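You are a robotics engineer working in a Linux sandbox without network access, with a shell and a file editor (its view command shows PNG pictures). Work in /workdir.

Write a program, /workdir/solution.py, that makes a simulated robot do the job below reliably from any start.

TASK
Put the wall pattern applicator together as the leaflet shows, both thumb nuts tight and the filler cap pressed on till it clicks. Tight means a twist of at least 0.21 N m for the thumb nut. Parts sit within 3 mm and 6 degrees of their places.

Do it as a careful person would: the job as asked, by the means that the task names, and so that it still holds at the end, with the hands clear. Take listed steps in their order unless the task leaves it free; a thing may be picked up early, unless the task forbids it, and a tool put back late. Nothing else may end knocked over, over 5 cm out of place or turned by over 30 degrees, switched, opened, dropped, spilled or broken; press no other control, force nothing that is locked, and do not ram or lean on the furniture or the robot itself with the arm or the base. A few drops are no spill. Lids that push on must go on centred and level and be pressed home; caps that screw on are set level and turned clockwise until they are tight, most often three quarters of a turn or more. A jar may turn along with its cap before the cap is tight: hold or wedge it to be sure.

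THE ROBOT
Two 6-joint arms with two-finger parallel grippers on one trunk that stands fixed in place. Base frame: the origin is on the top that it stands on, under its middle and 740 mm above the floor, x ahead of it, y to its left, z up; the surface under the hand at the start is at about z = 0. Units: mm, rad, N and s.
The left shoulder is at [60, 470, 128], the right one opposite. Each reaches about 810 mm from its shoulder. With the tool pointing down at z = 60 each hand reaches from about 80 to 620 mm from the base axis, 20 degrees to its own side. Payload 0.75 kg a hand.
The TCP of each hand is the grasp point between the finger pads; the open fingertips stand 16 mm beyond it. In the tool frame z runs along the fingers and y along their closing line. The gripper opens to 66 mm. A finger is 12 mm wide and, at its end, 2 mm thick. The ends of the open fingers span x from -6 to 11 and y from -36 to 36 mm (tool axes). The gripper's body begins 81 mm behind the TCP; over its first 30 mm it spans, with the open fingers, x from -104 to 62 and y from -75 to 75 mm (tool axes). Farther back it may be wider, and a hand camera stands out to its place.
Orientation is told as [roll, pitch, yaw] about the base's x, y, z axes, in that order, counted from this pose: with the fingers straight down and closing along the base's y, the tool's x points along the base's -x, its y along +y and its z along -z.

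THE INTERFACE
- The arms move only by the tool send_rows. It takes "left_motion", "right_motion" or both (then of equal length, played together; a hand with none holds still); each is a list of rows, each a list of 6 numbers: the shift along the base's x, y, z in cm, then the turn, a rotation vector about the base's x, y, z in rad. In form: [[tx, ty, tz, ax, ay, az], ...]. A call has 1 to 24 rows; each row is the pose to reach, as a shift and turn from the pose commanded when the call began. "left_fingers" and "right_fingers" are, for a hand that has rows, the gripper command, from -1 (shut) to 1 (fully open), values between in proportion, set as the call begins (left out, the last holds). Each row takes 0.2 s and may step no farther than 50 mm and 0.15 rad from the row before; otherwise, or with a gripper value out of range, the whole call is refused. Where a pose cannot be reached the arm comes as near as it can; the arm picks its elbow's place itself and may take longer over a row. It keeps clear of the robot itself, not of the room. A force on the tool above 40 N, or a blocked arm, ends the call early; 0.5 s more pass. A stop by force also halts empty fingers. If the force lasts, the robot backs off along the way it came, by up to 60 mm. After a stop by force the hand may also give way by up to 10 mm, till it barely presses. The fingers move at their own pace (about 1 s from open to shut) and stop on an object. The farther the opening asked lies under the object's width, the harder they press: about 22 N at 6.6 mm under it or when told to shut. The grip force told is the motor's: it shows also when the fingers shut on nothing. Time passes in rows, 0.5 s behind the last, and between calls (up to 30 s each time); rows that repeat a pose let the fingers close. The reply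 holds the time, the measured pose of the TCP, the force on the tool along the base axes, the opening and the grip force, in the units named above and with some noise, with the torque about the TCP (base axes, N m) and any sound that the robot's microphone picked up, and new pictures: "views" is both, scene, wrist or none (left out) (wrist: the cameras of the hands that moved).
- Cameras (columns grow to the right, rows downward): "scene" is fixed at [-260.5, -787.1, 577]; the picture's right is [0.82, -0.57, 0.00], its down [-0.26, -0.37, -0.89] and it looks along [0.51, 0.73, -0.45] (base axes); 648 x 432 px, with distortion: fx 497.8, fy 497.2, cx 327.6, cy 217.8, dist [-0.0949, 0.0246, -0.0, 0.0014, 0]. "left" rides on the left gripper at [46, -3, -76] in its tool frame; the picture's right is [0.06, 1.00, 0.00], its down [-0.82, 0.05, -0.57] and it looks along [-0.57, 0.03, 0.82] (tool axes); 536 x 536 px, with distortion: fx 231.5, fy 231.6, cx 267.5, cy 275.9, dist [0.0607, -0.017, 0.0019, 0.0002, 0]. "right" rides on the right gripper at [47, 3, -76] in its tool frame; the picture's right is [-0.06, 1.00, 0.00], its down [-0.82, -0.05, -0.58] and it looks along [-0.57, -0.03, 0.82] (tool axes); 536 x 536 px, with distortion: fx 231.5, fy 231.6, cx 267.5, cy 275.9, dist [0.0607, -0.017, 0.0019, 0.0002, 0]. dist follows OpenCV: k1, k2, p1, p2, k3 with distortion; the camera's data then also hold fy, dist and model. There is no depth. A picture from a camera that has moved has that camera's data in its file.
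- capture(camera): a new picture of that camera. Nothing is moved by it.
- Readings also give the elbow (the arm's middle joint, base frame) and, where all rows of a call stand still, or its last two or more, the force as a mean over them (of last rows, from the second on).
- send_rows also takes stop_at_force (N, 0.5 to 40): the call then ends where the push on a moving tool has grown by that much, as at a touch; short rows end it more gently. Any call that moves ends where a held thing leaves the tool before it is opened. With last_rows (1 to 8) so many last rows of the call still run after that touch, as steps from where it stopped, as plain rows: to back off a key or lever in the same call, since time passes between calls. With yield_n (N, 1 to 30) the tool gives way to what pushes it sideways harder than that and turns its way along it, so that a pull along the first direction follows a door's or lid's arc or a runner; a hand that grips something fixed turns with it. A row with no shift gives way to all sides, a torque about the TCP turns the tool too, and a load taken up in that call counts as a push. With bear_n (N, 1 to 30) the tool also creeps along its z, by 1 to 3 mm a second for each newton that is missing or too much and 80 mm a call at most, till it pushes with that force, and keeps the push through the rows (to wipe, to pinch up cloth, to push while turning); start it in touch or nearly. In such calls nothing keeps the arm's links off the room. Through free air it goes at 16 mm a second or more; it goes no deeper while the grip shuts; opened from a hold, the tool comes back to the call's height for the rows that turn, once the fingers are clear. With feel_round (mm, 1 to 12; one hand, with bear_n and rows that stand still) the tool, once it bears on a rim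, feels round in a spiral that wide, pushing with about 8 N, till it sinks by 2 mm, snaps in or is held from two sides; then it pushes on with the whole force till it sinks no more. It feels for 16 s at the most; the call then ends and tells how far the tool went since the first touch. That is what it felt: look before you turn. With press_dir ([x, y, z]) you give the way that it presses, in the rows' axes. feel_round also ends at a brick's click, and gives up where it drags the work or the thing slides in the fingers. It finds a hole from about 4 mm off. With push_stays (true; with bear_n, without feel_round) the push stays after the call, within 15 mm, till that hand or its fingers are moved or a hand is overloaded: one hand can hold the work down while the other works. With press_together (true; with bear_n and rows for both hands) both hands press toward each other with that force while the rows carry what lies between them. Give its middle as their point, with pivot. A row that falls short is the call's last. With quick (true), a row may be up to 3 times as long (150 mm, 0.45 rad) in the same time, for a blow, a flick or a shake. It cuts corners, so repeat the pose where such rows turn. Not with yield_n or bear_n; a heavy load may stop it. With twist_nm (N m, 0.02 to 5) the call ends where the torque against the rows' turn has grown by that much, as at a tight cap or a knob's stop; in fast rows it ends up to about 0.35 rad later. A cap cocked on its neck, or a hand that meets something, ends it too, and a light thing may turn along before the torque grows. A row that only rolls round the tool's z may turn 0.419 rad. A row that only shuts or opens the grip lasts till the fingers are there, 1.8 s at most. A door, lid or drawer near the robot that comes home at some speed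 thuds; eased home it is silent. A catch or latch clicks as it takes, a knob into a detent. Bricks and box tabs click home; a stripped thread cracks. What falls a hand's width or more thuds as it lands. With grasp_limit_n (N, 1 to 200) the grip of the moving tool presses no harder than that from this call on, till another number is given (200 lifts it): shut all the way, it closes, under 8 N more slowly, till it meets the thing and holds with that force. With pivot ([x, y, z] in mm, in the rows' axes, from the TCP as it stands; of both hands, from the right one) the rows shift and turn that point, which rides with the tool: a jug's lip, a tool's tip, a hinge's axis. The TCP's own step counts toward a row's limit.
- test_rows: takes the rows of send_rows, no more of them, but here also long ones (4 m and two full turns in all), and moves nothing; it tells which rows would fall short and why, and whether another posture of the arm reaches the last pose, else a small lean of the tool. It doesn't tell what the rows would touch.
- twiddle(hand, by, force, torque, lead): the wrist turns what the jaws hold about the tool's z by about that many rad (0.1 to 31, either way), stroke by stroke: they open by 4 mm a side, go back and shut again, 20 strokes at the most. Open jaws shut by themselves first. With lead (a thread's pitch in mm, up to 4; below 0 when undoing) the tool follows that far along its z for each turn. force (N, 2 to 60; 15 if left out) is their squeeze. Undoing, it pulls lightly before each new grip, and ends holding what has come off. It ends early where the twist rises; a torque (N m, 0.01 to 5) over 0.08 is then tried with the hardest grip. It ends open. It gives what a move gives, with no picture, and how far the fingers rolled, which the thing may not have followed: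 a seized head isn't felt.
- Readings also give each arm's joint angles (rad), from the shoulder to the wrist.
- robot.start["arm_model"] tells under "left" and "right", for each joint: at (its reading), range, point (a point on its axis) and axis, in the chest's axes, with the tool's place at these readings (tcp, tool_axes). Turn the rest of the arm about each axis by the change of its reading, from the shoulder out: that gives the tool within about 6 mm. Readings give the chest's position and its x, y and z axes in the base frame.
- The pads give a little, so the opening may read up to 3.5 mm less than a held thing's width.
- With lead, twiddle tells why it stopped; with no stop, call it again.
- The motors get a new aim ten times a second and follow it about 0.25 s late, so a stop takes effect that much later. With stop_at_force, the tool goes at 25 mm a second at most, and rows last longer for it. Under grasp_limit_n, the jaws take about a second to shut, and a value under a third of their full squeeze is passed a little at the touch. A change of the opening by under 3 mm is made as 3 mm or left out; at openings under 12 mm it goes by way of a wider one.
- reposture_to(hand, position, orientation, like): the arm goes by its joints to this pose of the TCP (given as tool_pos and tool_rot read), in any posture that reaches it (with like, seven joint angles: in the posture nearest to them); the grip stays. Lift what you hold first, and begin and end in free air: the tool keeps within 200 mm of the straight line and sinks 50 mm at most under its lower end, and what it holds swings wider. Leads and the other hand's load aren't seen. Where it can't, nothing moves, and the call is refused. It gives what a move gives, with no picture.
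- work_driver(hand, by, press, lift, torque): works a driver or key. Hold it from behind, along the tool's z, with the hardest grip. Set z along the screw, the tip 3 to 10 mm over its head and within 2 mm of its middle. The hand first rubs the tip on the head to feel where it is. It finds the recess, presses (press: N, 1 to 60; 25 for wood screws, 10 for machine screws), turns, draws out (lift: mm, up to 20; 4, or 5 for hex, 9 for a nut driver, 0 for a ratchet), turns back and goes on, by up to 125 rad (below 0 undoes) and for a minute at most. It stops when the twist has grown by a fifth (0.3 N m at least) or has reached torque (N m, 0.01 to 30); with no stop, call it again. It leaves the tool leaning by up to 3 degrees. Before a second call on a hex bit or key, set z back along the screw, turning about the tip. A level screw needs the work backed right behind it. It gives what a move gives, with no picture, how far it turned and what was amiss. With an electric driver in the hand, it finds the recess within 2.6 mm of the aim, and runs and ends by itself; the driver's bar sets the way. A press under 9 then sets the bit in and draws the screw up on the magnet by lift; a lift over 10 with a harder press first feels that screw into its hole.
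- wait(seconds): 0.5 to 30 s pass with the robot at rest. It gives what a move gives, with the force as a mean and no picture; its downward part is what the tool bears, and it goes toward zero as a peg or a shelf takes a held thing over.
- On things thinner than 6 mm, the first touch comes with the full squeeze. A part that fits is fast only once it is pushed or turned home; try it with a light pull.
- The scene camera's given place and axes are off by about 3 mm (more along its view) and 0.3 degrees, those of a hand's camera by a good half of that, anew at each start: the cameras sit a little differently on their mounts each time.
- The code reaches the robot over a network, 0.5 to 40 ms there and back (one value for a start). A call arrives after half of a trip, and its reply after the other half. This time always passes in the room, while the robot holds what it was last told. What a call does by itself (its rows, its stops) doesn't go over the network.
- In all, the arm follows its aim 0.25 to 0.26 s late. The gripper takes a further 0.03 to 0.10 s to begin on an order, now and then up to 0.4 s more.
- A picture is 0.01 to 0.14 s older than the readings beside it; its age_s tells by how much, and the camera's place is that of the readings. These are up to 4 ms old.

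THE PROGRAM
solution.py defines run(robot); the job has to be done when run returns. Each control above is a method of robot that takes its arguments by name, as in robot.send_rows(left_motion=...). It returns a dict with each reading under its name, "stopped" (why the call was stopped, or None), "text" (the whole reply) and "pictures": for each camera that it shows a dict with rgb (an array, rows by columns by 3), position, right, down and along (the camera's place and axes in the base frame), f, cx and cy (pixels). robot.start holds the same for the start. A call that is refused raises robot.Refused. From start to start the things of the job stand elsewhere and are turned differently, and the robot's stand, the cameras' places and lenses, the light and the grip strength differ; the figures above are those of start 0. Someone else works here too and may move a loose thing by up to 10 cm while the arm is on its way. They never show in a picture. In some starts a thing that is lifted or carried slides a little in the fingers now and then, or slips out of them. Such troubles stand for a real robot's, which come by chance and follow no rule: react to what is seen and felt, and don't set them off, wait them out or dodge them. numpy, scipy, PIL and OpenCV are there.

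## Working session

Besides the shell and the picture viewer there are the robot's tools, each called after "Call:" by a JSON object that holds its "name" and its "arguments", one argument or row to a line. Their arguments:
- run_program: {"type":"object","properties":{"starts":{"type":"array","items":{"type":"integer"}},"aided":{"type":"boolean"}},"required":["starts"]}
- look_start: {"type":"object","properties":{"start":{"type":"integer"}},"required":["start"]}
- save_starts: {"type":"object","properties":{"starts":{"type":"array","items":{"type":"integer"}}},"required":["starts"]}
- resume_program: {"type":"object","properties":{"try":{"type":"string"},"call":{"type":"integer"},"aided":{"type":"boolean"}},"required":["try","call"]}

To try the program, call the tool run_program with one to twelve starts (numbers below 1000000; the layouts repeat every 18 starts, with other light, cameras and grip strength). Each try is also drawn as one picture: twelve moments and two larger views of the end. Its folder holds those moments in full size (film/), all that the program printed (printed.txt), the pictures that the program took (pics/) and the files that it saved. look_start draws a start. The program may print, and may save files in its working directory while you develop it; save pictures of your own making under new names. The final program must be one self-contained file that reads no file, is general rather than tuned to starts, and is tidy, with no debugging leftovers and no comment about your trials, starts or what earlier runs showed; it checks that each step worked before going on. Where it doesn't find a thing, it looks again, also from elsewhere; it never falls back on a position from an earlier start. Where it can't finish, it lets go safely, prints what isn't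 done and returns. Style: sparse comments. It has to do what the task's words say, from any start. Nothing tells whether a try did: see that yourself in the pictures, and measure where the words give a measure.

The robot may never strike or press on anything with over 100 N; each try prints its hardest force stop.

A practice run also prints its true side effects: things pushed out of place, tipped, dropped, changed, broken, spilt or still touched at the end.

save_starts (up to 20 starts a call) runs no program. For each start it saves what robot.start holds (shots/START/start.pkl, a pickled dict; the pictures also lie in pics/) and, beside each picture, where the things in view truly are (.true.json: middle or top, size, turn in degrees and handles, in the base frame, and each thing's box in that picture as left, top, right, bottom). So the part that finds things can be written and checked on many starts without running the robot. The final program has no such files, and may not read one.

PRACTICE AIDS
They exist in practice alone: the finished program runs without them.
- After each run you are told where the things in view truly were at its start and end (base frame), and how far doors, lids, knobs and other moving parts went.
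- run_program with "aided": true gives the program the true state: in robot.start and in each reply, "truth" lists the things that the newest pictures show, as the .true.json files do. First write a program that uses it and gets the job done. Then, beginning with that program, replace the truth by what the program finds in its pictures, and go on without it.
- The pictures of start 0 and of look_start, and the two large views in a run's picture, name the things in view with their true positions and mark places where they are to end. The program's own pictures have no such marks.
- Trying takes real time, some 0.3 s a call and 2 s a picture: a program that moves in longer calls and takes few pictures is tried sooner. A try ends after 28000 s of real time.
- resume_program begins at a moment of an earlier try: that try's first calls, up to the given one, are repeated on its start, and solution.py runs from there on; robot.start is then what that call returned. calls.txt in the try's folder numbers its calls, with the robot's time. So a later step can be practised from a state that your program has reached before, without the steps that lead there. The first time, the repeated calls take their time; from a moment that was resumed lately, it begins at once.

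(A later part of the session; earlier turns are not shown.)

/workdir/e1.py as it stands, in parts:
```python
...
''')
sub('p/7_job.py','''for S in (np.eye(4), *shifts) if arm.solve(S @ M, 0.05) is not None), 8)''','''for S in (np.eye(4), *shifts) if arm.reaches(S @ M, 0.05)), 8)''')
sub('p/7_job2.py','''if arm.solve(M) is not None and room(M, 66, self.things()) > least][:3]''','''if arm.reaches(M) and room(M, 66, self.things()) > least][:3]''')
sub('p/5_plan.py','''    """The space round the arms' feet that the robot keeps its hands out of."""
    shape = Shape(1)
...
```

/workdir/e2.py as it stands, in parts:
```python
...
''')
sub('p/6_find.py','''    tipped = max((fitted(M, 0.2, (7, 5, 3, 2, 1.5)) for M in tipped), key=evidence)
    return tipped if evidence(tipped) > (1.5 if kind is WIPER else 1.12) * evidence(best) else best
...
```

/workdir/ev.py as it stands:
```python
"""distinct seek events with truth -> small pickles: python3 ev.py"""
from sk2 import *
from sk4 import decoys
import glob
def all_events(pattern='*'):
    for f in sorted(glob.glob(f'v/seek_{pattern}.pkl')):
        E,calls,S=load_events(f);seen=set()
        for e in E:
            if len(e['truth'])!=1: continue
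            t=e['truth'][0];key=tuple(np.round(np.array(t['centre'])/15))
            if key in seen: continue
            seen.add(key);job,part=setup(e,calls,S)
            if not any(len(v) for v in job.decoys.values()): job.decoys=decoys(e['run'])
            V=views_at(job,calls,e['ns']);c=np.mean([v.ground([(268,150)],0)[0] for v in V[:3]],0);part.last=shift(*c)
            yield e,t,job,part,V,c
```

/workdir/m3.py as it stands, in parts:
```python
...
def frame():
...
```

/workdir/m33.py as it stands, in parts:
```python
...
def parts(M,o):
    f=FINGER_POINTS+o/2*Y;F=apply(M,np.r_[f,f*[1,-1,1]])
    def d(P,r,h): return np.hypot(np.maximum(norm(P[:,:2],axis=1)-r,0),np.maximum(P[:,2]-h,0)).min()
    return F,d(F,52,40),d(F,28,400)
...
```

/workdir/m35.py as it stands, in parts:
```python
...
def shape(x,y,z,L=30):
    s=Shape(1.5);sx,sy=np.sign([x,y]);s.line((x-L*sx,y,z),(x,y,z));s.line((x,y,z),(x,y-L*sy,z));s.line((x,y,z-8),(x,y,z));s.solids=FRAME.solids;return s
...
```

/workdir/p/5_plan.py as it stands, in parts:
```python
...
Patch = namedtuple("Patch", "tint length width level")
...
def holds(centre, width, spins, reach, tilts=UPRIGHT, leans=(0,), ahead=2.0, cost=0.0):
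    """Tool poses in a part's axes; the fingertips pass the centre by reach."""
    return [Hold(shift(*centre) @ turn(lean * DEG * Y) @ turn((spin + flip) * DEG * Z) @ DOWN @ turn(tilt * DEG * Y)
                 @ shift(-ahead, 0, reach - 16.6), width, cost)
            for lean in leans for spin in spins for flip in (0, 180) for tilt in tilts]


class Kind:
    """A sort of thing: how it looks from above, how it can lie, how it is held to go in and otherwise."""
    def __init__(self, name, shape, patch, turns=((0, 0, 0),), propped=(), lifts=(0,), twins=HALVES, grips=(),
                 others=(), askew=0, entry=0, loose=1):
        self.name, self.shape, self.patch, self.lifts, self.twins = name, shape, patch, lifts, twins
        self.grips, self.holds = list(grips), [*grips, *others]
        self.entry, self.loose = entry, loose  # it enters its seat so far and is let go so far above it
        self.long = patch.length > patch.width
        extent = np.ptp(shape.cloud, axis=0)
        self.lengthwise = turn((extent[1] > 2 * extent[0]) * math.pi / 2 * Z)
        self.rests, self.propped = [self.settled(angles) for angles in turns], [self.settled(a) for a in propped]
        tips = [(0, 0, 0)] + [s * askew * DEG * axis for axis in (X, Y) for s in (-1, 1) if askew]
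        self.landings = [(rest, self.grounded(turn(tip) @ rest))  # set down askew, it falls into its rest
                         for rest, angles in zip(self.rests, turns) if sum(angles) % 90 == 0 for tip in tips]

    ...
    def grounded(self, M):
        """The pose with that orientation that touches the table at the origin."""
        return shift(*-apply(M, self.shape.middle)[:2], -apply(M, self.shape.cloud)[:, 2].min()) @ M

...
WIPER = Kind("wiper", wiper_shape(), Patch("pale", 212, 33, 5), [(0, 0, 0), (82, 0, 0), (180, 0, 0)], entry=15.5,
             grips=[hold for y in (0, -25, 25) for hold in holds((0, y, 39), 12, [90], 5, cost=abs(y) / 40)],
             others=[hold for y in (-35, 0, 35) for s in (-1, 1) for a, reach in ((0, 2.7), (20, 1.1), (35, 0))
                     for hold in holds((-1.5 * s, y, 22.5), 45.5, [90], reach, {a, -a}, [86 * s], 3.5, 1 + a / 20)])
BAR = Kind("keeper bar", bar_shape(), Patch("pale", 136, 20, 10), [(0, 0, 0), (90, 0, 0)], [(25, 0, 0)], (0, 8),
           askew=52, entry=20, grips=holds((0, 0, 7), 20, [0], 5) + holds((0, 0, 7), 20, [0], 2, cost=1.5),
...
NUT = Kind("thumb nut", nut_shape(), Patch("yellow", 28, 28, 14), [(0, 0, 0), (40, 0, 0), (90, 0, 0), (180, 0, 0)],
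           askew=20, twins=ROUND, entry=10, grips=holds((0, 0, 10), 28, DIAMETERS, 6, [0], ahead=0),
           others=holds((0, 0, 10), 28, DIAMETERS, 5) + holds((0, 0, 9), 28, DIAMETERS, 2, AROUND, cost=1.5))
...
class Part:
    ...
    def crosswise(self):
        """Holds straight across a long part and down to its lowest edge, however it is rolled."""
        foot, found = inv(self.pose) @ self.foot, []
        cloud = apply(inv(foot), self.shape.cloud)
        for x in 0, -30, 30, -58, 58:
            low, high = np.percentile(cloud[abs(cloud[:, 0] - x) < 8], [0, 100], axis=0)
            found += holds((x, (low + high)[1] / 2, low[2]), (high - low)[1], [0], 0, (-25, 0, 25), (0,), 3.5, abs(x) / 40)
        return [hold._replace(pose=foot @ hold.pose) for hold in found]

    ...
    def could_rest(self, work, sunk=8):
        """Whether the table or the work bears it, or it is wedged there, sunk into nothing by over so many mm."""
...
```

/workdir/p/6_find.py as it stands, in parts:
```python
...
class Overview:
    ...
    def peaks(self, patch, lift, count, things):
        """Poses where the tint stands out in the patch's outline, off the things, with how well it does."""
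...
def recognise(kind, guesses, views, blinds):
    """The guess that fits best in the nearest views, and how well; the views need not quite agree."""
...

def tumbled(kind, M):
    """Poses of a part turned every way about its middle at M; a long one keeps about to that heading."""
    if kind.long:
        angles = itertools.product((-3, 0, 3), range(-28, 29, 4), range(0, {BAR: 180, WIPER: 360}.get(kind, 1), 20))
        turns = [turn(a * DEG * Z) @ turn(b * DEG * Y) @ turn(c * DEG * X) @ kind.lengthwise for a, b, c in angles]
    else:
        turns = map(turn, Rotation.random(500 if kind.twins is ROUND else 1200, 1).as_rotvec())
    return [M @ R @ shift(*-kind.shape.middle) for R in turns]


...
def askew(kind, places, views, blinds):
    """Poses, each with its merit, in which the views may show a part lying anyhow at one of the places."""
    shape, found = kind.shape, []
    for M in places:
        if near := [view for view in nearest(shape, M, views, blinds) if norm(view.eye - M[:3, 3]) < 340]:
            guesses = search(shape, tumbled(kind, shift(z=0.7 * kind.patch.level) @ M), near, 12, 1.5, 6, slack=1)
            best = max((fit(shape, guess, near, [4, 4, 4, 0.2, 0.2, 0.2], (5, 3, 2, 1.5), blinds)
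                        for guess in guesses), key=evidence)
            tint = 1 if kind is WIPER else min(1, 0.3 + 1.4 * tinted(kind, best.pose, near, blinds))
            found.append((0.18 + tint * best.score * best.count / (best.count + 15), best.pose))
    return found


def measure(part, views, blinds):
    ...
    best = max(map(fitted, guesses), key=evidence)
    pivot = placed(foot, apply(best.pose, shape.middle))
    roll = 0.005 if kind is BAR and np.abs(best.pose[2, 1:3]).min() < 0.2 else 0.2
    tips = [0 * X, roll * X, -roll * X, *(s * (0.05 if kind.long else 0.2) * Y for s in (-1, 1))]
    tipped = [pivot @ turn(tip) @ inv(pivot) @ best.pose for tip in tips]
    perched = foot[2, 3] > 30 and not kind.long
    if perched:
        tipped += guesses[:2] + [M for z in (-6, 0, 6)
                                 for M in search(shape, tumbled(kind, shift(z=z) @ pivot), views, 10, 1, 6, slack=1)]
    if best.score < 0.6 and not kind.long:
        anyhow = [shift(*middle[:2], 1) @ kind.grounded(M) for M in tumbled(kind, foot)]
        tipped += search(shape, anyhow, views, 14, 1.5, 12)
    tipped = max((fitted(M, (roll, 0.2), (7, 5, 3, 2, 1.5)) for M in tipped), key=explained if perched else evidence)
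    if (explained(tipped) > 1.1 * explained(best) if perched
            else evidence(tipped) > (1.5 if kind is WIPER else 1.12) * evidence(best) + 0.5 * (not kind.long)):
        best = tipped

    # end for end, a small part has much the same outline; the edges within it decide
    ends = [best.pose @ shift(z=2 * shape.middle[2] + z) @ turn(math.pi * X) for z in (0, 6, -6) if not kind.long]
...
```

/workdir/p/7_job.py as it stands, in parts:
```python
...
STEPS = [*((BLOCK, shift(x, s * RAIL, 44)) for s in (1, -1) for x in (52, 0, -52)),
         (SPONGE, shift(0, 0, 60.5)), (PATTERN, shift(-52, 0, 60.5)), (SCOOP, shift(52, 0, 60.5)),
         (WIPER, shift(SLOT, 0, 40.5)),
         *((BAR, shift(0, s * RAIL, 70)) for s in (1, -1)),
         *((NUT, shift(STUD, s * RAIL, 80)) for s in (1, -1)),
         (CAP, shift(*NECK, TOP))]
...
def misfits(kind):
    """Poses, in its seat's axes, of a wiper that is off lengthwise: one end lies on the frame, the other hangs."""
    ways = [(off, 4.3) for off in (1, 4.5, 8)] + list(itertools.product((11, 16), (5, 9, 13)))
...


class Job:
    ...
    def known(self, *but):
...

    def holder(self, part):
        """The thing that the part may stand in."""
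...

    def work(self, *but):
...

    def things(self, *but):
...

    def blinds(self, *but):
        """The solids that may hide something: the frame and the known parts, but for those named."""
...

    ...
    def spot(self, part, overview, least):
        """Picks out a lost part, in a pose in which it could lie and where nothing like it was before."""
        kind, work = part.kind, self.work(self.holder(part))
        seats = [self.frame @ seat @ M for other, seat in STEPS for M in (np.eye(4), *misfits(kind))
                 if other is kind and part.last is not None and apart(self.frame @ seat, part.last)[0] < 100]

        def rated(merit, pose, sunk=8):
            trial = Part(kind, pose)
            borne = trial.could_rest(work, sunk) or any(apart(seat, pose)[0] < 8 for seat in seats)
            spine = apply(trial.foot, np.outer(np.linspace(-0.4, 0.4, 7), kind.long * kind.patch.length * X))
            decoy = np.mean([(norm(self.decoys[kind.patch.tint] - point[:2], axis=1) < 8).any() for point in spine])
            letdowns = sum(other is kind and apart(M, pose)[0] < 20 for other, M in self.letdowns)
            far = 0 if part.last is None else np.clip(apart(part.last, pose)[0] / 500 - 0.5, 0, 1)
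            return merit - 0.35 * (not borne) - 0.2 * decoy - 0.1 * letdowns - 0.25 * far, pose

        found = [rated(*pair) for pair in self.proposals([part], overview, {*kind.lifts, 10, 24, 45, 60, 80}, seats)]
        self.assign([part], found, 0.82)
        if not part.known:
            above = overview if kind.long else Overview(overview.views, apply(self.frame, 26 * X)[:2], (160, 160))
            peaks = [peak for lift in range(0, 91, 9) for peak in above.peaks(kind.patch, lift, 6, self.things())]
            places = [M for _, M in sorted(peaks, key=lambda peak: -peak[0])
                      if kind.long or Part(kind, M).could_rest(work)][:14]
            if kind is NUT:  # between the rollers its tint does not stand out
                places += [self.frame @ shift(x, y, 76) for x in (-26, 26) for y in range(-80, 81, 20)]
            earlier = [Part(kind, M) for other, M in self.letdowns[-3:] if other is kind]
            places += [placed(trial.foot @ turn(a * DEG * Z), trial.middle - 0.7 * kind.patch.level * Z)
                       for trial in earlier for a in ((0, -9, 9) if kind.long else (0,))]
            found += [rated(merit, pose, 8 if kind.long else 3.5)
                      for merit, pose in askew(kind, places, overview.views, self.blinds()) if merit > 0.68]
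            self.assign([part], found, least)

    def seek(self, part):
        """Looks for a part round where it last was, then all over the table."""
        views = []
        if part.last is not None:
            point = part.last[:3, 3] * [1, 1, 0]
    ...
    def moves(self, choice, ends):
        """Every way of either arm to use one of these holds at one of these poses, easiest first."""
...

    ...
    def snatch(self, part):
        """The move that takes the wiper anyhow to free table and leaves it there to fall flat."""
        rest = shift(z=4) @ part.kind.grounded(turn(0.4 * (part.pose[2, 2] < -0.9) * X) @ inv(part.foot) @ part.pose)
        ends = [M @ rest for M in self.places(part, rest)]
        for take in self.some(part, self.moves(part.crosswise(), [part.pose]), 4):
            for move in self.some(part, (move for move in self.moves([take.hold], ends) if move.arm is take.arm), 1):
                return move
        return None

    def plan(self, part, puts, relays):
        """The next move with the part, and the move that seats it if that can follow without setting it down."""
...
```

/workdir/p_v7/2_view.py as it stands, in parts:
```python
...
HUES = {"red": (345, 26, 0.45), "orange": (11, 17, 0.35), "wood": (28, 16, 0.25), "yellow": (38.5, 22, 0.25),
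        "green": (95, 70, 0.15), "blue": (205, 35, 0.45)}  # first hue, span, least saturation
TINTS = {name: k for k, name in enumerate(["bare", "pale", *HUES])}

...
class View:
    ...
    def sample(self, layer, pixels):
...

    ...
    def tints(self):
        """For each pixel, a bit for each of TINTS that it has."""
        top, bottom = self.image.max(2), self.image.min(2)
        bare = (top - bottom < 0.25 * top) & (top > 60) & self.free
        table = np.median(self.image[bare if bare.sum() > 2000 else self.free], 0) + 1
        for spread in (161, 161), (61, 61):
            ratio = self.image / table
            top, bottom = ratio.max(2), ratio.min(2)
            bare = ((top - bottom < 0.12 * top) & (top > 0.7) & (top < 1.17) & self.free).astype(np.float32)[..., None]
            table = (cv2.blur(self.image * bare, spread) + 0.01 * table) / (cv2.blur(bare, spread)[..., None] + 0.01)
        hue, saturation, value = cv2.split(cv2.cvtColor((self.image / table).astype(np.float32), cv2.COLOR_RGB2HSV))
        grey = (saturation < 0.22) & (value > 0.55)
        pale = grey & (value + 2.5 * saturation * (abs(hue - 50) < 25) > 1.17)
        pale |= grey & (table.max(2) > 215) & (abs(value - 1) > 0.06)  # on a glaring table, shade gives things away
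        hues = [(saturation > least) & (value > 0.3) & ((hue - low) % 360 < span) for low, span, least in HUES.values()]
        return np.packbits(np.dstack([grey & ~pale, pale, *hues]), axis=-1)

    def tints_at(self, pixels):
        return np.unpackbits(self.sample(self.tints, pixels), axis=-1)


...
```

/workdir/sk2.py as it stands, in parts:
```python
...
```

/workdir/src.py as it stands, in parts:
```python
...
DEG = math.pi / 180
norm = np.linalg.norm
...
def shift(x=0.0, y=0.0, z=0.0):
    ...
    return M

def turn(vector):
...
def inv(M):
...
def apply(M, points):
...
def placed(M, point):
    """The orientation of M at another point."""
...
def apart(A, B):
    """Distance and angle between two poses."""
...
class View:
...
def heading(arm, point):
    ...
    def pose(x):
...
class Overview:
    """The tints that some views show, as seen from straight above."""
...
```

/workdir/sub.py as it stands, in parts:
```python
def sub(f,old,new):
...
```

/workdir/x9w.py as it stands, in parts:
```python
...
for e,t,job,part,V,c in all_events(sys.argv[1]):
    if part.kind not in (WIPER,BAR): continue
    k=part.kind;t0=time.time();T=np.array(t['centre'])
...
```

View /workdir/v/a.png

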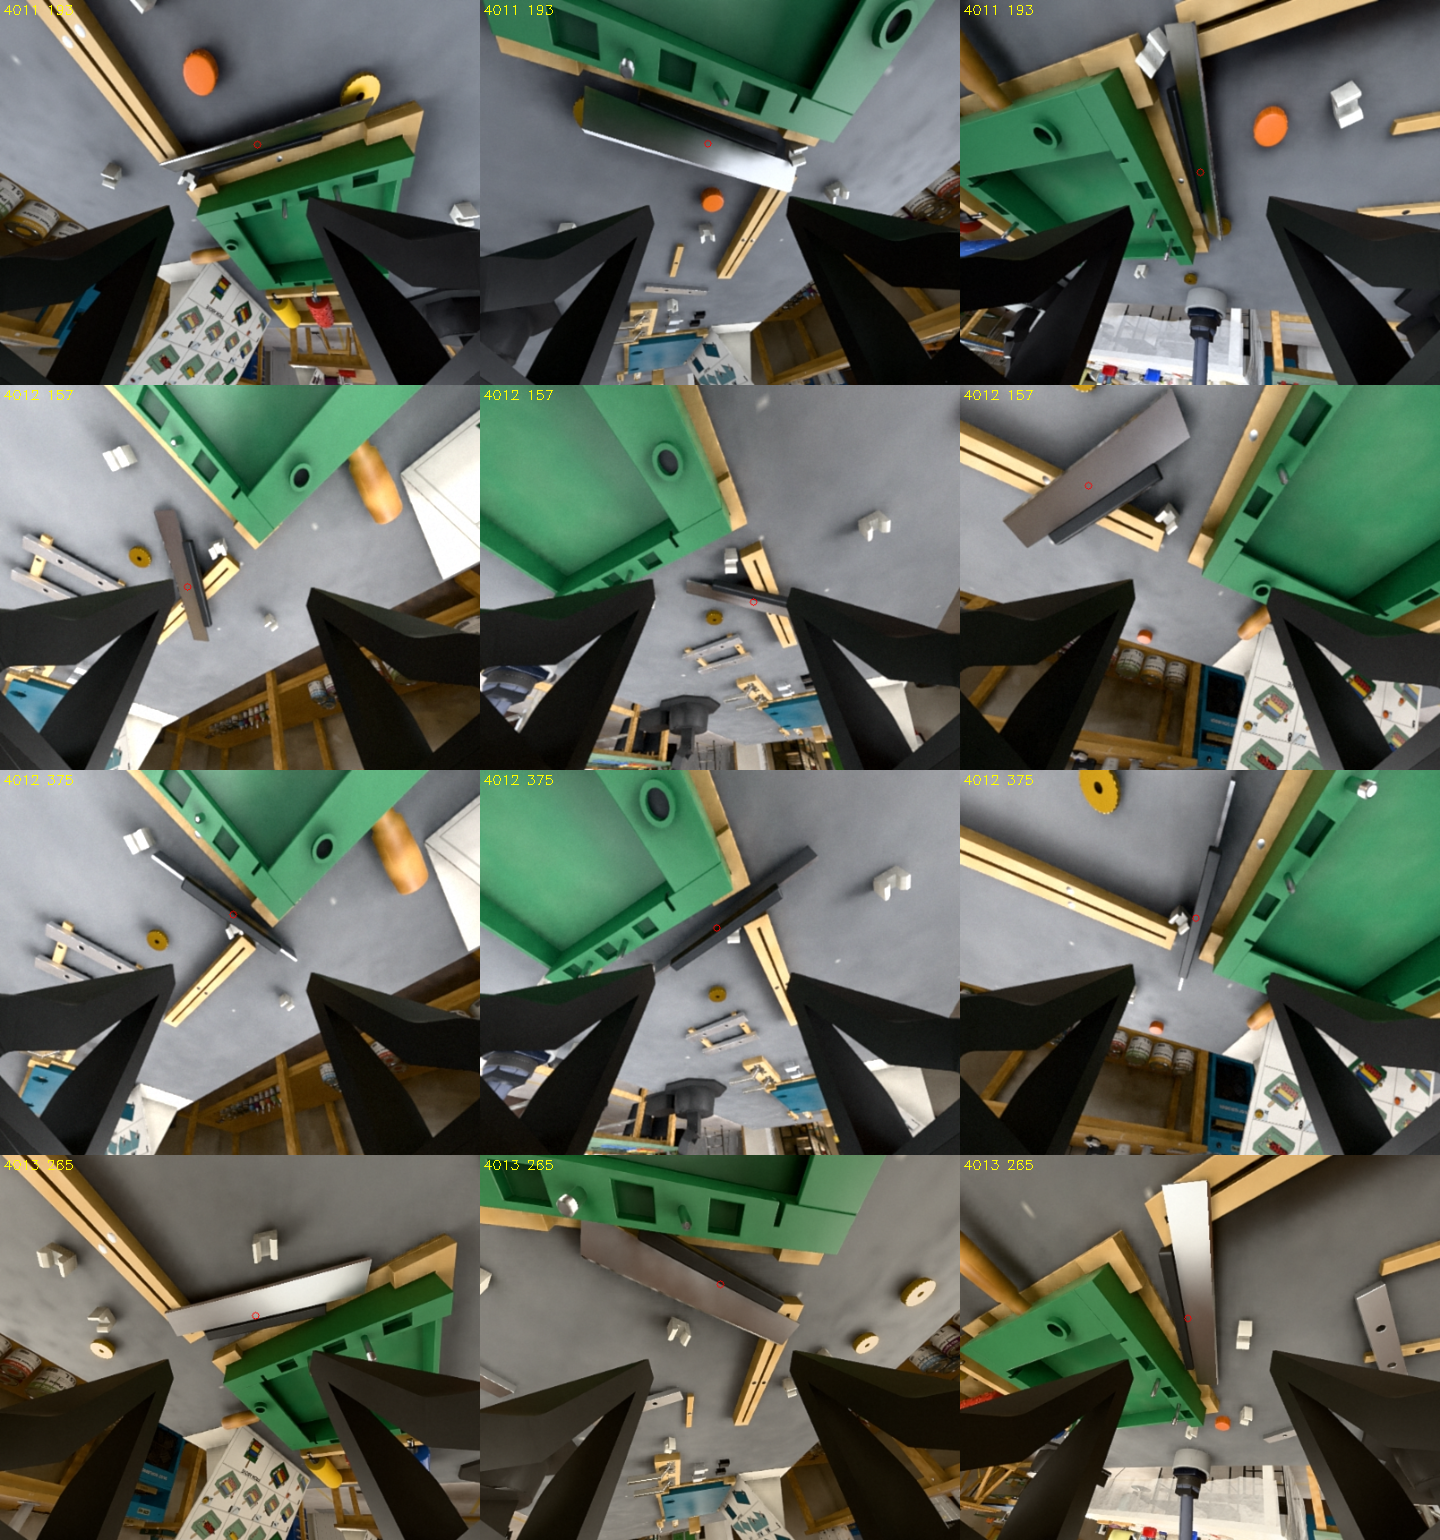

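```bash
cd /workdir; grep -n "TINTS\|HUES" p/*.py | cut -c1-150; cat > ed.py <<'E'
from sub import sub
sub('p/2_view.py','''["bare", "pale", *HUES])}''','''["bare", "pale", *HUES, "dark"])}''')
sub('p/2_view.py','''        """For each pixel, a bit for each of TINTS that it has."""''','''        """For each pixel, a bit for each of TINTS that it has; a dark one has none."""''')
sub('p/2_view.py','''        return np.unpackbits(self.sample(self.tints, pixels), axis=-1)
''','''        bits = self.sample(self.tints, pixels)
        return np.concatenate([np.unpackbits(bits, axis=-1), bits == 0], -1)
''')
sub('p/5_plan.py','''BAR = Kind("keeper bar"''','''WIPER.cue, WIPER.centre = Patch("dark", 138, 14, 5), 39 * Z  # its blade mirrors whatever is near; its spine is dark
BAR = Kind("keeper bar"''')
sub('p/5_plan.py','''        self.long = patch.length > patch.width
''','''        self.long = patch.length > patch.width
        self.cue, self.centre = patch, shape.middle  # what gives it away when it lies askew, and where that is
''')
sub('p/6_find.py','''    """Poses of a part turned every way about its middle at M; a long one keeps about to that heading."""''','''    """Poses of a part turned every way about its centre at M; a long one keeps about to that heading."""''')
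sub('p/6_find.py','''    return [M @ R @ shift(*-kind.shape.middle) for R in turns]''','''    return [M @ R @ shift(*-kind.centre) for R in turns]''')
sub('p/7_job.py','''above.peaks(kind.patch, lift, 6, self.things())''','''above.peaks(kind.cue, lift, 6, self.things())''')
sub('p/7_job.py','''placed(trial.foot @ turn(a * DEG * Z), trial.middle - 0.7 * kind.patch.level * Z)''','''placed(trial.foot @ turn(a * DEG * Z), apply(trial.pose, kind.centre) - 0.7 * kind.cue.level * Z)''')
sub('p/6_find.py','''shift(z=0.7 * kind.patch.level) @ M''','''shift(z=0.7 * kind.cue.level) @ M''')
E
python3 ed.py; python3 build.py dev0.py dev1.py; sed -i 's/if part.kind not in (WIPER,BAR)/if part.kind not in (WIPER,)/' x9w.py; (OMP_NUM_THREADS=1 timeout 560 python3 x9w.py '044*' 2>&1 | tail -20 > v/o1.txt & OMP_NUM_THREADS=1 timeout 560 python3 x9w.py '0[234][0-35-9]*' 2>&1 | tail -20; wait; cat v/o1.txt)
```

```text
p/2_view.py:154:HUES = {"red": (345, 26, 0.45), "orange": (11, 17, 0.35), "wood": (28, 16, 0.25), "yellow": (38.5, 22, 0.25),
p/2_view.py:156:TINTS = {name: k for k, name in enumerate(["bare", "pale", *HUES])}
p/2_view.py:235:        """For each pixel, a bit for each of TINTS that it has."""
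p/2_view.py:248:        hues = [(saturation > least) & (value > 0.3) & ((hue - low) % 360 < span) for low, span, least in HUES.values()]
p/4_calib.py:51:        votes, seen = votes + free * view.tints_at(pixels)[..., TINTS["green"]], seen + free
p/6_find.py:24:                weight *= 1 - 0.9 * tints[..., TINTS["green"]]
p/6_find.py:27:        return self.levels[z][..., TINTS[tint]].astype(np.float32)
p/6_find.py:130:    return tints[:, TINTS[kind.patch.tint]].sum() / (len(tints) + 1)
p/7_job.py:116:        self.decoys = {tint: overview.cells[(overview.layer(tint, 14) > 0.4) & elsewhere] for tint in TINTS}
ok   029 t235 631  wiper [ 561 -295    5] 81 0.93 0.23 [ 747 -177    4] 7s
ok   029 t239 403  wiper [ 461 -210   28] 4 0.78 0.32 [ 352 -355   14] 9s
ok   029 t240 1229  wiper [ 563 -170    5] 81 0.95 0.66 [ 569 -216    4] 9s
ok   029 t240 1303  wiper [354  31  71] 5 0.76 0.35 [311 179  45] 11s
BAD  042 3012 551  wiper [349  46  57] 14 0.65 0.69 [305 192  26] 15s
BAD  043 4001 509  wiper [399  82  71] 5 0.77 0.78 [368 255  16] 20s
ok   043 4002 596  wiper [ 413 -118   17] 120 0.91 0.25 [ 387 -114   64] 33s
ok   043 4002 626  wiper [ 412 -114   18] 127 0.86 0.40 [ 404 -115   64] 23s
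ok   043 4003 412  wiper [272 -73   5] 81 0.87 0.42 [268 -81  28] 6s
ok   043 4005 499 G wiper [349 -79  58] 14 0.74 0.61 [346 -80  70] 69s
BAD  043 4007 547  wiper [434 -12  18] 117 0.50 0.59 [434 -12   4] 12s
ok   043 4007 581  wiper [431  -6  19] 131 0.78 0.29 [200  40  84] 21s
ok   044 4010 98  wiper [360 -77   5] 81 0.92 0.67 [329 -79   4] 5s
ok   044 4011 99  wiper [435 -94  24] 90 0.88 0.46 [394 -77  14] 25s
BAD  044 4011 193  wiper [361 -79  19] 130 0.00 0.35 [341 -29  37] 32s
NONE 044 4012 157 G wiper [440 -68  23] 74 0.00 0.52 [520 474  14] 42s
ok   044 4012 375  wiper [421  25  23] 0 0.70 0.48 [ 327 -169    4] 31s
ok   044 4013 97  wiper [ 471 -177   16] 119 0.90 0.45 [ 680 -152   54] 21s
ok   044 4013 173  wiper [ 76 194   5] 81 0.82 0.08 [-70 217  22] 15s
ok   044 4013 265 G wiper [ 374 -185   16] 89 0.59 0.40 [ 250 -360   14] 66s
ok   044 4014 138  wiper [371 -71  15] 50 0.81 0.65 [407  93  54] 33s
BAD  044 4016 137  wiper [ 485 -223   23] 84 0.22 0.48 [ 353 -127   27] 29s
ok   044 4016 234  wiper [ 380 -187   17] 92 0.87 0.32 [ 233 -166   22] 15s
NONE 044 4017 128  wiper [ 344 -131   37] 93 0.17 0.50 [ 262 -180   14] 28s
```

```bash
cd /workdir; cat > y5.py <<'E'
from ev import *
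import sys
for e,t,job,part,V,c in all_events(sys.argv[1]):
    if part.kind is not WIPER or t['tilt']==81: continue
    T=np.array(t['centre']);o=Overview(V[:3],c[:2],(240,240));out=[]
    for patch in WIPER.patch,WIPER.cue:
        peaks=sorted([p for lift in range(0,91,9) for p in o.peaks(patch,lift,6,job.things())],key=lambda p:-p[0])
        r=[]
        for k,(m,M) in enumerate(peaks):
            yaw=math.atan2(M[1,0],M[0,0])/DEG;dy=(yaw-t['yaw']+90)%180-90;l=apply(inv(M),T)
            if abs(dy)<12 and abs(l[0])<35 and abs(l[1])<30: r.append('%d:%.2f z%d(%d,%d,%d)'%(k,m,M[2,3],l[0],l[1],dy))
        out.append('%d '%len(peaks)+' '.join(r[:4]))
    print(e['run'][-4:],e['n'],T.astype(int),t['tilt'],'\n   P',out[0],'\n   D',out[1],flush=True)
E
OMP_NUM_THREADS=1 python3 y5.py '04[34]*' 2>&1 | tail -50
```

```text
4001 509 [399  82  71] 5 
   P 66  
   D 66 5:0.40 z63(4,7,1) 15:0.32 z54(8,12,7) 25:0.30 z54(-24,12,7) 27:0.30 z81(13,-4,1)
4002 596 [ 413 -118   17] 120 
   P 66 0:0.50 z18(0,-3,0) 1:0.49 z27(3,0,0) 2:0.46 z9(0,-6,0) 3:0.43 z36(6,0,-3) 
   D 66 0:0.51 z9(9,20,-3) 1:0.49 z0(6,20,-3) 16:0.37 z18(9,23,-3) 35:0.27 z27(-11,-24,-6)
4002 626 [ 412 -114   18] 127 
   P 66 0:0.56 z9(7,-5,1) 1:0.55 z0(18,-7,1) 2:0.55 z0(-21,-8,1) 3:0.55 z18(1,-3,1) 
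   D 66 0:0.41 z0(9,18,1) 2:0.39 z9(15,17,1) 10:0.31 z36(1,23,1) 14:0.30 z36(16,23,1)
4005 499 [349 -79  58] 14 
   P 66  
   D 66 3:0.34 z90(17,6,4) 4:0.33 z54(10,0,7) 16:0.26 z63(12,-6,10) 19:0.26 z90(-15,8,4)
4007 547 [434 -12  18] 117 
   P 66 0:0.48 z18(1,-6,0) 1:0.48 z9(-4,-5,0) 2:0.48 z0(-7,-4,0) 3:0.46 z27(7,-7,0) 
   D 66 24:0.36 z0(0,18,0) 26:0.35 z9(5,14,0) 40:0.31 z18(4,8,0) 44:0.30 z27(3,2,0)
4007 581 [431  -6  19] 131 
   P 66 31:0.25 z0(-23,-3,0) 48:0.23 z9(-4,-4,0) 50:0.22 z0(0,-2,0) 53:0.22 z18(1,-6,3) 
   D 66 0:0.61 z0(3,14,0) 1:0.57 z9(2,12,0) 4:0.47 z18(4,8,3) 24:0.31 z27(5,4,3)
4011 99 [435 -94  24] 90 
   P 66 0:0.45 z27(29,6,0) 1:0.43 z9(24,-8,6) 4:0.42 z36(32,6,0) 5:0.42 z18(28,9,0) 
   D 66 7:0.45 z18(-2,-16,0) 10:0.42 z9(0,16,3) 14:0.39 z27(-5,19,3) 15:0.37 z0(0,-22,-6)
4011 193 [361 -79  19] 130 
   P 66  
   D 66 11:0.42 z0(-24,-12,5) 12:0.42 z45(2,27,2) 15:0.41 z36(5,-27,5) 16:0.40 z36(32,-27,5)
4012 157 [440 -68  23] 74 
   P 66  
   D 66 0:0.49 z27(9,17,0) 2:0.46 z18(20,18,0) 3:0.46 z18(-1,16,0) 11:0.37 z36(5,18,0)
4012 375 [421  25  23] 0 
   P 66  
   D 66 3:0.48 z27(33,-14,4) 5:0.45 z27(-31,-12,-2) 6:0.44 z36(25,-13,1) 8:0.43 z18(30,-13,4)
4013 97 [ 471 -177   16] 119 
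   P 66 2:0.28 z18(8,18,5) 11:0.25 z27(12,15,2) 12:0.25 z9(3,16,2) 25:0.22 z0(-5,18,2) 
   D 66 2:0.44 z0(22,-11,2) 5:0.40 z9(4,-10,-1) 11:0.36 z81(29,-23,-1) 18:0.35 z72(26,-23,-1)
4013 265 [ 374 -185   16] 89 
   P 66 17:0.34 z27(2,-22,4) 21:0.34 z18(1,-16,1) 22:0.33 z36(0,-26,4) 24:0.33 z45(3,-28,4) 
   D 66 0:0.50 z9(-6,8,1) 1:0.49 z18(-4,9,-2) 3:0.47 z63(-14,22,1) 4:0.44 z54(-16,21,1)
4014 138 [371 -71  15] 50 
   P 66  
   D 66 9:0.40 z18(3,-6,2) 11:0.39 z9(6,-9,2) 14:0.38 z27(-6,6,-1) 19:0.35 z0(0,-12,2)
4016 137 [ 485 -223   23] 84 
   P 66 0:0.68 z18(6,-2,-3) 1:0.65 z27(10,0,-3) 2:0.59 z9(6,-2,-3) 3:0.56 z36(4,1,-3) 
   D 66 43:0.16 z18(2,29,0) 54:0.14 z0(4,25,0) 59:0.14 z9(4,25,0)
4016 234 [ 380 -187   17] 92 
   P 66 9:0.33 z27(-5,3,3) 16:0.32 z18(-8,0,3) 17:0.32 z72(-10,27,3) 21:0.31 z0(-3,-8,3) 
   D 66 1:0.42 z9(3,23,0) 12:0.33 z18(0,23,0) 14:0.33 z0(3,23,0) 21:0.29 z90(-9,19,-9)
4017 128 [ 344 -131   37] 93 
   P 66 0:0.47 z45(-17,2,-2) 1:0.46 z36(-16,5,-2) 5:0.39 z54(-7,3,1) 6:0.38 z27(-10,4,1) 
   D 66 
```

```bash
cd /workdir; cat > ed.py <<'E'
from sub import sub
sub('p/5_plan.py','''WIPER.cue, WIPER.centre = Patch("dark", 138, 14, 5), 39 * Z  # its blade mirrors whatever is near; its spine is dark
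''','''WIPER.cues.append((Patch("dark", 138, 14, 5), 39 * Z))  # its spine; the blade mirrors whatever is near
''')
sub('p/5_plan.py','''        self.cue, self.centre = patch, shape.middle  # what gives it away when it lies askew, and where that is
''','''        self.cues = [(patch, shape.middle)]  # what gives it away when it lies askew, and where on it that is
''')
sub('p/6_find.py','''def tumbled(kind, M):
    """Poses of a part turned every way about its centre at M; a long one keeps about to that heading."""''','''def tumbled(kind, M, centre):
    """Poses of a part turned every way about that point of it at M; a long one keeps about to that heading."""''')
sub('p/6_find.py','''shift(*-kind.centre) for R''','''shift(*-centre) for R''')
sub('p/6_find.py','''tumbled(kind, shift(z=z) @ pivot), views''','''tumbled(kind, shift(z=z) @ pivot, shape.middle), views''')
sub('p/6_find.py','''tumbled(kind, foot)]''','''tumbled(kind, foot, shape.middle)]''')
sub('p/6_find.py','''    for M in places:
        if near''','''    for M, centre in places:
        if near''')
sub('p/6_find.py','''tumbled(kind, shift(z=0.7 * kind.cue.level) @ M)''','''tumbled(kind, shift(z=0.7 * kind.patch.level) @ M, centre)''')
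sub('p/7_job.py','''            peaks = [peak for lift in range(0, 91, 9) for peak in above.peaks(kind.cue, lift, 6, self.things())]
            places = [M for _, M in sorted(peaks, key=lambda peak: -peak[0])
                      if kind.long or Part(kind, M).could_rest(work)][:14]
            if kind is NUT:  # between the rollers its tint does not stand out
                places += [self.frame @ shift(x, y, 76) for x in (-26, 26) for y in range(-80, 81, 20)]
            earlier = [Part(kind, M) for other, M in self.letdowns[-3:] if other is kind]
            places += [placed(trial.foot @ turn(a * DEG * Z), apply(trial.pose, kind.centre) - 0.7 * kind.cue.level * Z)
                       for trial in earlier for a in ((0, -9, 9) if kind.long else (0,))]
''','''            earlier = [Part(kind, M) for other, M in self.letdowns[-3:] if other is kind]
            places = [placed(trial.foot @ turn(a * DEG * Z), trial.middle - 0.7 * kind.patch.level * Z)
                      for trial in earlier for a in ((0, -9, 9) if kind.long else (0,))]
            if kind is NUT:  # between the rollers its tint does not stand out
                places += [self.frame @ shift(x, y, 76) for x in (-26, 26) for y in range(-80, 81, 20)]
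            places = [(M, kind.shape.middle) for M in places]
            for patch, centre in kind.cues:
                peaks = [peak for lift in range(0, 91, 9) for peak in above.peaks(patch, lift, 6, self.things())]
                places += [(M, centre) for _, M in sorted(peaks, key=lambda peak: -peak[0])
                           if kind.long or Part(kind, M).could_rest(work)][:14]
''')
E
python3 ed.py; python3 build.py dev0.py dev1.py; cat > y6.py <<'E'
from ev import *
import sys
for pat,n in (('044*4012',157),('044*4011',193),('044*4016',137),('044*4013',265)):
  for e,t,job,part,V,c in all_events(pat):
    if e['n']!=n: continue
    T=np.array(t['centre']);o=Overview(V[:3],c[:2],(240,240));k=WIPER;print(pat,n,T,t['tilt'],t['yaw'])
    for patch,centre in WIPER.cues:
        peaks=sorted([p for lift in range(0,91,9) for p in o.peaks(patch,lift,6,job.things())],key=lambda p:-p[0])[:14]
        for m,M in peaks:
            if norm((M[:3,3]-T)[:2])>40: continue
            for mer,P in askew(k,[(M,centre)],V[:3],job.blinds()):
                r=recognise(k,[P],V[:3],job.blinds())
                print('  ',patch.tint,M[:3,3].round(),'%.2f'%mer,apply(P,k.shape.middle).round(),'%.0f'%(math.acos(P[2,2])/DEG),'rec %.2f'%r[0],Part(k,P).could_rest(job.work(job.holder(part))),flush=True)
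E
OMP_NUM_THREADS=1 python3 y6.py 2>&1 | tail -50
```

```text
044*4012 157 [440. -68.  23.] 74 -39.0
   dark [459. -60.  27.] 0.96 [443. -66.  24.] 72 rec 0.78 False
   dark [468. -66.  18.] 0.85 [443. -66.  23.] 73 rec 0.67 False
   dark [450. -54.  18.] 0.84 [443. -66.  23.] 73 rec 0.65 False
   dark [456. -57.  36.] 0.92 [443. -66.  24.] 72 rec 0.77 False
044*4011 193 [361. -79.  19.] 130 -5.0
   dark [386. -67.   0.] 0.59 [371. -81.  17.] 136 rec 0.57 True
   dark [365. -52.  45.] 0.64 [356. -30.  38.] 41 rec 0.00 False
044*4016 137 [ 485. -223.   23.] 84 -165.0
   pale [ 478. -222.   18.] 0.91 [ 486. -228.   25.] 85 rec 0.79 False
   pale [ 475. -225.   27.] 0.91 [ 486. -227.   25.] 87 rec 0.80 False
   pale [ 478. -222.    9.] 0.90 [ 486. -228.   24.] 81 rec 0.74 False
   pale [ 481. -225.   36.] 0.65 [ 486. -226.   29.] 91 rec 0.50 False
   pale [ 484. -222.    0.] 0.66 [ 483. -229.    8.] 111 rec 0.47 True
   pale [ 481. -228.   45.] 0.50 [ 486. -233.   48.] 60 rec 0.29 False
   pale [ 463. -231.   45.] 0.46 [ 475. -236.   48.] 26 rec 0.28 False
   pale [ 478. -234.   54.] 0.50 [ 466. -233.   58.] 34 rec 0.22 False
   pale [ 460. -234.   54.] 0.52 [ 465. -232.   60.] 36 rec 0.25 False
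044*4013 265 [ 374. -185.   16.] 89 -19.0
   dark [ 370. -175.    9.] 0.93 [ 367. -190.   16.] 87 rec 0.81 False
   dark [ 373. -175.   18.] 0.92 [ 367. -190.   16.] 87 rec 0.81 False
   dark [ 367. -160.   63.] 0.51 [ 355. -160.   80.] 135 rec 0.31 False
   dark [ 364. -160.   54.] 0.46 [ 367. -161.   45.] 43 rec 0.30 False
   dark [ 373. -160.   72.] 0.51 [ 389. -143.   65.] 44 rec 0.35 False
   dark [ 373. -154.   90.] 0.51 [ 392. -155.   80.] 44 rec 0.37 False
   dark [ 367. -154.   81.] 0.53 [ 373. -149.   74.] 44 rec 0.41 False
```

```bash
cd /workdir; cat > ed.py <<'E'
from sub import sub
sub('p/7_job.py','''        kind, work = part.kind, self.work(self.holder(part))
        seats = [self.frame @ seat @ M for other, seat in STEPS for M in (np.eye(4), *misfits(kind))
                 if other is kind and part.last is not None and apart(self.frame @ seat, part.last)[0] < 100]
''','''        kind, work, stand = part.kind, self.work(), self.holder(part)
        seats = [self.frame @ seat @ M for other, seat in STEPS for M in (np.eye(4), *misfits(kind))
                 if other is kind and part.last is not None and apart(self.frame @ seat, part.last)[0] < 100]
''')
sub('p/7_job.py','''            borne = trial.could_rest(work, sunk) or any(apart(seat, pose)[0] < 8 for seat in seats)
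''','''            borne = (trial.could_rest(work, sunk) or stand and trial.could_rest(self.work(stand), sunk)
                     or any(apart(seat, pose)[0] < 8 for seat in seats))
''')
sub('p/5_plan.py','''        """Holds straight across a long part and down to its lowest edge, however it is rolled."""
        foot, found = inv(self.pose) @ self.foot, []
        cloud = apply(inv(foot), self.shape.cloud)
        for x in 0, -30, 30, -58, 58:
            low, high = np.percentile(cloud[abs(cloud[:, 0] - x) < 8], [0, 100], axis=0)
            found += holds((x, (low + high)[1] / 2, low[2]), (high - low)[1], [0], 0, (-25, 0, 25), (0,), 3.5, abs(x) / 40)
''','''        """Holds straight across the wiper, however it is rolled: down to its lowest edge, or on its spine alone."""
        foot, found = inv(self.pose) @ self.foot, []
        cloud = apply(inv(foot), self.shape.cloud)
        for x, spine in itertools.product((0, -30, 30, -58, 58), (False, True)):
            section = cloud[(abs(cloud[:, 0] - x) < 8) & (self.shape.cloud[:, 2] > 34 * spine - 1.5)]
            low, high = section.min(0), section.max(0)
            found += holds((x, (low + high)[1] / 2, low[2] + 5 * spine), (high - low)[1], [0], 0, (-25, 0, 25),
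                           ahead=3.5, cost=abs(x) / 40 + 2 * spine)
''')
sub('p/7_job.py','''        rest = shift(z=4) @ part.kind.grounded(turn(0.4 * (part.pose[2, 2] < -0.9) * X) @ inv(part.foot) @ part.pose)
        ends = [M @ rest for M in self.places(part, rest)]
''','''        rests = [shift(z=4) @ part.kind.grounded(turn(roll * X) @ inv(part.foot) @ part.pose) for roll in (-0.4, 0.4)]
        ends = [M @ rest for M in self.places(part, rests[0]) for rest in rests if abs(rest[2, 2]) < 0.97]
''')
sub('p/7_job.py','''takes the wiper anyhow to free table and leaves it there to fall flat''','''takes the wiper anyhow to free table and sets it down askew, to fall flat''')
E
python3 ed.py; python3 build.py dev0.py dev1.py; cat > y7.py <<'E'
from ev import *
import sys
for e,t,job,part,V,c in all_events(sys.argv[1]):
    if part.kind is not WIPER: continue
    k=part.kind;t0=time.time();T=np.array(t['centre'])
    job.spot(part,Overview(V[:3],c[:2],(240,240)),.68)
    def ok(M): m=apply(M,k.shape.middle);return norm((m-T)[:2])<(25 if k.long else 15) and abs(m[2]-T[2])<12
    good=[m for m,M in job.found if ok(M)];bad=[(round(m,2),apply(M,k.shape.middle).astype(int)) for m,M in job.found if not ok(M) and not any(map(Part(k,M).meets,job.known(part)))]
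    P=''
    if part.known and ok(part.pose):
        move,put=job.plan(part,job.moves(k.grips,[job.frame@STEPS[9][1]@w for w in k.twins]),0);P=move and '%s w%.0f c%.1f'%('put' if put else 'snatch',move.hold.width,move.hold.cost)
    print('ok  ' if part.known and ok(part.pose) else 'BAD ' if part.known else 'NONE',e['run'][:3],e['run'][-4:],e['n'],T.astype(int),t['tilt'],'%.2f'%max(good,default=0),'%.2f'%bad[0][0] if bad else '',bad[0][1] if bad else '','%.0fs'%(time.time()-t0),P,flush=True)
E
(OMP_NUM_THREADS=1 timeout 570 python3 y7.py '044*' 2>&1 | tail -20 > v/o1.txt & OMP_NUM_THREADS=1 timeout 570 python3 y7.py '0[234][0-35-9]*' 2>&1 | tail -20; wait; cat v/o1.txt)
```

```text
ok   029 t235 631 [ 561 -295    5] 81 0.93 0.23 [ 747 -177    4] 8s put w46 c2.0
ok   029 t239 403 [ 461 -210   28] 4 0.78 0.32 [ 352 -355   14] 18s put w12 c0.0
ok   029 t240 1229 [ 563 -170    5] 81 0.95 0.66 [ 569 -216    4] 10s put w46 c2.0
ok   029 t240 1303 [354  31  71] 5 0.76 0.44 [529 141  92] 15s put w12 c0.0
BAD  042 3012 551 [349  46  57] 14 0.65 0.69 [305 192  26] 24s 
BAD  043 4001 509 [399  82  71] 5 0.77 0.78 [368 255  16] 26s 
ok   043 4002 596 [ 413 -118   17] 120 0.92 0.68 [ 462 -118   17] 55s snatch w43 c0.8
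ok   043 4002 626 [ 412 -114   18] 127 0.88 0.67 [ 434 -106    0] 53s snatch w40 c0.8
ok   043 4003 412 [272 -73   5] 81 0.87 0.42 [268 -81  28] 8s put w46 c1.0
NONE 043 4005 499 [349 -79  58] 14 0.66 0.53 [346 -80  70] 37s 
BAD  043 4007 547 [434 -12  18] 117 0.89 0.59 [434 -12   4] 27s 
ok   043 4007 581 [431  -6  19] 131 0.78 0.53 [430 208  64] 23s snatch w17 c2.8
ok   044 4010 98 [360 -77   5] 81 0.92 0.67 [329 -79   4] 8s snatch w14 c2.0
ok   044 4011 99 [435 -94  24] 90 0.88 0.46 [394 -77  14] 59s put w46 c1.0
BAD  044 4011 193 [361 -79  19] 130 0.00 0.35 [341 -29  37] 31s 
ok   044 4012 157 [440 -68  23] 74 0.96 0.47 [ 327 -138   28] 22s put w46 c1.0
ok   044 4012 375 [421  25  23] 0 0.70 0.48 [ 327 -169    4] 30s put w12 c0.0
ok   044 4013 97 [ 471 -177   16] 119 0.90 0.45 [ 680 -152   54] 30s snatch w42 c0.8
ok   044 4013 173 [ 76 194   5] 81 0.84 0.73 [ 70 197  17] 35s put w46 c1.0
ok   044 4013 265 [ 374 -185   16] 89 0.93 0.36 [ 617 -290   22] 27s put w46 c2.0
ok   044 4014 138 [371 -71  15] 50 0.81 0.65 [407  93  54] 48s None
ok   044 4016 137 [ 485 -223   23] 84 0.91 0.48 [ 353 -127   27] 53s put w46 c2.0
ok   044 4016 234 [ 380 -187   17] 92 0.87 0.32 [ 233 -166   22] 20s put w46 c2.0
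ok   044 4017 128 [ 344 -131   37] 93 0.84 0.50 [ 262 -180   14] 57s put w46 c2.0
```

```bash
cd /workdir; cat > y8.py <<'E'
from ev import *
import sys
for e,t,job,part,V,c in all_events(sys.argv[1]):
    if e['n']!=int(sys.argv[2]): continue
    k=part.kind;job.spot(part,Overview(V[:3],c[:2],(240,240)),.68);print(job.parts[-1].middle)
    for m,M in sorted(job.found,key=lambda p:-p[0])[:5]: print('  %.2f'%m,apply(M,k.shape.middle).round(),M[2,:3].round(2),M[:3,1].round(2))
E
(OMP_NUM_THREADS=1 python3 y8.py '043*4007' 547 > v/o1.txt 2>&1 & OMP_NUM_THREADS=1 python3 y8.py '044*4011' 193; wait; cat v/o1.txt)
```

```text
[ 465.67 -211.4    10.03]
  0.76 [ 468. -203.   -9.] [-0.66  0.04  0.75] [-0.03 -1.    0.04]
  0.35 [341. -30.  38.] [0.65 0.   0.76] [-1. -0.  0.]
  0.32 [439. -94.  46.] [ 0. -0.  1.] [ 1.   -0.08 -0.  ]
  0.31 [601.  80.  50.] [ 0.99 -0.    0.14] [-1.   0.1 -0. ]
  0.31 [ 632. -120.   23.] [ 0. -0.  1.] [-1.   -0.04 -0.  ]
[ 408.38 -158.17   10.  ]
  0.99 [ 400. -147.   13.] [-0.91  0.   -0.41] [-0.01 -1.    0.  ]
  0.89 [432. -12.  17.] [ 0.87  0.04 -0.5 ] [-0.99 -0.15  0.04]
  0.89 [432. -12.  16.] [ 0.87  0.03 -0.5 ] [-0.99 -0.15  0.03]
  0.89 [432. -12.  16.] [ 0.87  0.03 -0.5 ] [-0.99 -0.15  0.03]
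  0.88 [432. -12.  17.] [ 0.87  0.03 -0.5 ] [-0.99 -0.15  0.03]
```

```bash
cd /workdir; cat > ed.py <<'E'
from sub import sub
sub('p/7_job.py','''            borne = (trial.could_rest(work, sunk) or stand and trial.could_rest(self.work(stand), sunk)
                     or any(apart(seat, pose)[0] < 8 for seat in seats))
''','''            borne = (trial.could_rest(self.work(stand) if pose[2, 2] > 0.95 else work, sunk)
                     or any(apart(seat, pose)[0] < 8 for seat in seats))
''')
sub('p/7_job.py','''np.clip(apart(part.last, pose)[0] / 500 - 0.5, 0, 1)
            return merit - 0.35 * (not borne) - 0.2 * decoy - 0.1 * letdowns - 0.25 * far, pose''','''np.clip(norm((part.last - pose)[:2, 3]) / 700 - 0.1, 0, 1)
            return merit - 0.35 * (not borne) - 0.2 * decoy - 0.1 * letdowns - 0.28 * far, pose''')
E
python3 ed.py; python3 build.py dev0.py dev1.py; (OMP_NUM_THREADS=1 python3 y8.py '043*4007' 547 > v/o1.txt 2>&1 & OMP_NUM_THREADS=1 python3 y8.py '044*4011' 193; wait; cat v/o1.txt); sed -e 's/^    k=part.kind;t0/    if part.kind is WIPER: continue\n    k=part.kind;t0/' x9.py > x9n.py; (OMP_NUM_THREADS=1 timeout 1500 python3 x9n.py '0[23]*' > v/o2.txt 2>&1 &  OMP_NUM_THREADS=1 timeout 1500 python3 x9n.py '04[23]*' > v/o3.txt 2>&1 & sleep 480); cut -c1-4 v/o2.txt v/o3.txt | sort | uniq -c; grep -hv "^ok" v/o2.txt v/o3.txt
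```

```text
[ 465.67 -211.4    10.03]
  0.38 [ 468. -203.   -9.] [-0.66  0.04  0.75] [-0.03 -1.    0.04]
  0.35 [341. -30.  38.] [0.65 0.   0.76] [-1. -0.  0.]
  0.25 [601.  80.  50.] [ 0.99 -0.    0.14] [-1.   0.1 -0. ]
  0.25 [368. -75.  47.] [0. 0. 1.] [-1.   -0.02  0.  ]
  0.24 [ 632. -120.   23.] [ 0. -0.  1.] [-1.   -0.04 -0.  ]
[ 408.38 -158.17   10.  ]
  0.89 [432. -12.  17.] [ 0.87  0.04 -0.5 ] [-0.99 -0.15  0.04]
  0.89 [432. -12.  16.] [ 0.87  0.03 -0.5 ] [-0.99 -0.15  0.03]
  0.89 [432. -12.  16.] [ 0.87  0.03 -0.5 ] [-0.99 -0.15  0.03]
  0.88 [432. -12.  17.] [ 0.87  0.03 -0.5 ] [-0.99 -0.15  0.03]
  0.71 [ 400. -134.    4.] [-0.84 -0.03  0.53] [ 0.01 -1.   -0.03]
      1 BAD 
      1 NONE
     79 ok  
NONE 032 t260 96  bearing [371 119  24] 0 0.50 0.54 [  86 -218   33] 10s
BAD  042 3015 581  thumb n [337 -25  88] 134 0.74 0.76 [405  -1   9] 32s
```

```bash
cd /workdir; sleep 120; cut -c1-4 v/o2.txt v/o3.txt | sort | uniq -c; grep -hv "^ok" v/o2.txt v/o3.txt; pkill -f x9n.py; (printf "101\n103\n" | OMP_NUM_THREADS=1 xargs -P2 -n1 python3 mock.py) 2>&1 | tail -4 | cut -c1-200; cat p/8_run.py; python3 final.py; cp solution.py final_v3.py; wc solution.py
```

```text
      2 BAD 
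      1 NONE
     89 ok  
NONE 032 t260 96  bearing [371 119  24] 0 0.50 0.54 [  86 -218   33] 10s
BAD  042 3015 581  thumb n [337 -25  88] 134 0.74 0.76 [405  -1   9] 32s
BAD  043 4006 234  bearing [365 -27  62] 49 0.57 0.88 [203 -90  21] 18s
103 sim 926s cpu 22s 0:LL 1:LL 2:rrLL 3:RR 4:RR 5:RR 6:LL 7:LL 8:LL 9:rr 10:rrLL 11:RR 12:rrLL 13:rrRR 14:RR {}
101 sim 976s cpu 22s 0:rrLL 1:rrLL 2:rrLL 3:rrLL 4:RR 5:RR 6:LL 7:LL 8:LL 9:RR 10:rrLL 11:RR 12:LL 13:RR 14:LL {}


def run(robot):
    job, done = Job(robot), 0
    try:
        job.prepare()
        for kind, seat in STEPS:
            job.mount(kind, seat)
            done += 1
    except Trouble as trouble:
        print(f"Stopped: {trouble}. Not done:", ", ".join(kind.name for kind, _ in STEPS[done:]))
    if job.frame is not None:
        with suppress(Trouble):
            job.empty_hands()
        for arm in job.arms:
            with suppress(Trouble):
                job.park(arm)
long 1280 122 guesses = search(shape, tumbled(kind, shift(z=0.7 * kind.pat
long 1312 131 for M in search(shape, tumbled(kind, shift(z=z) @ pivot, sha
2210 lines
  2210  14193 108532 solution.py
```

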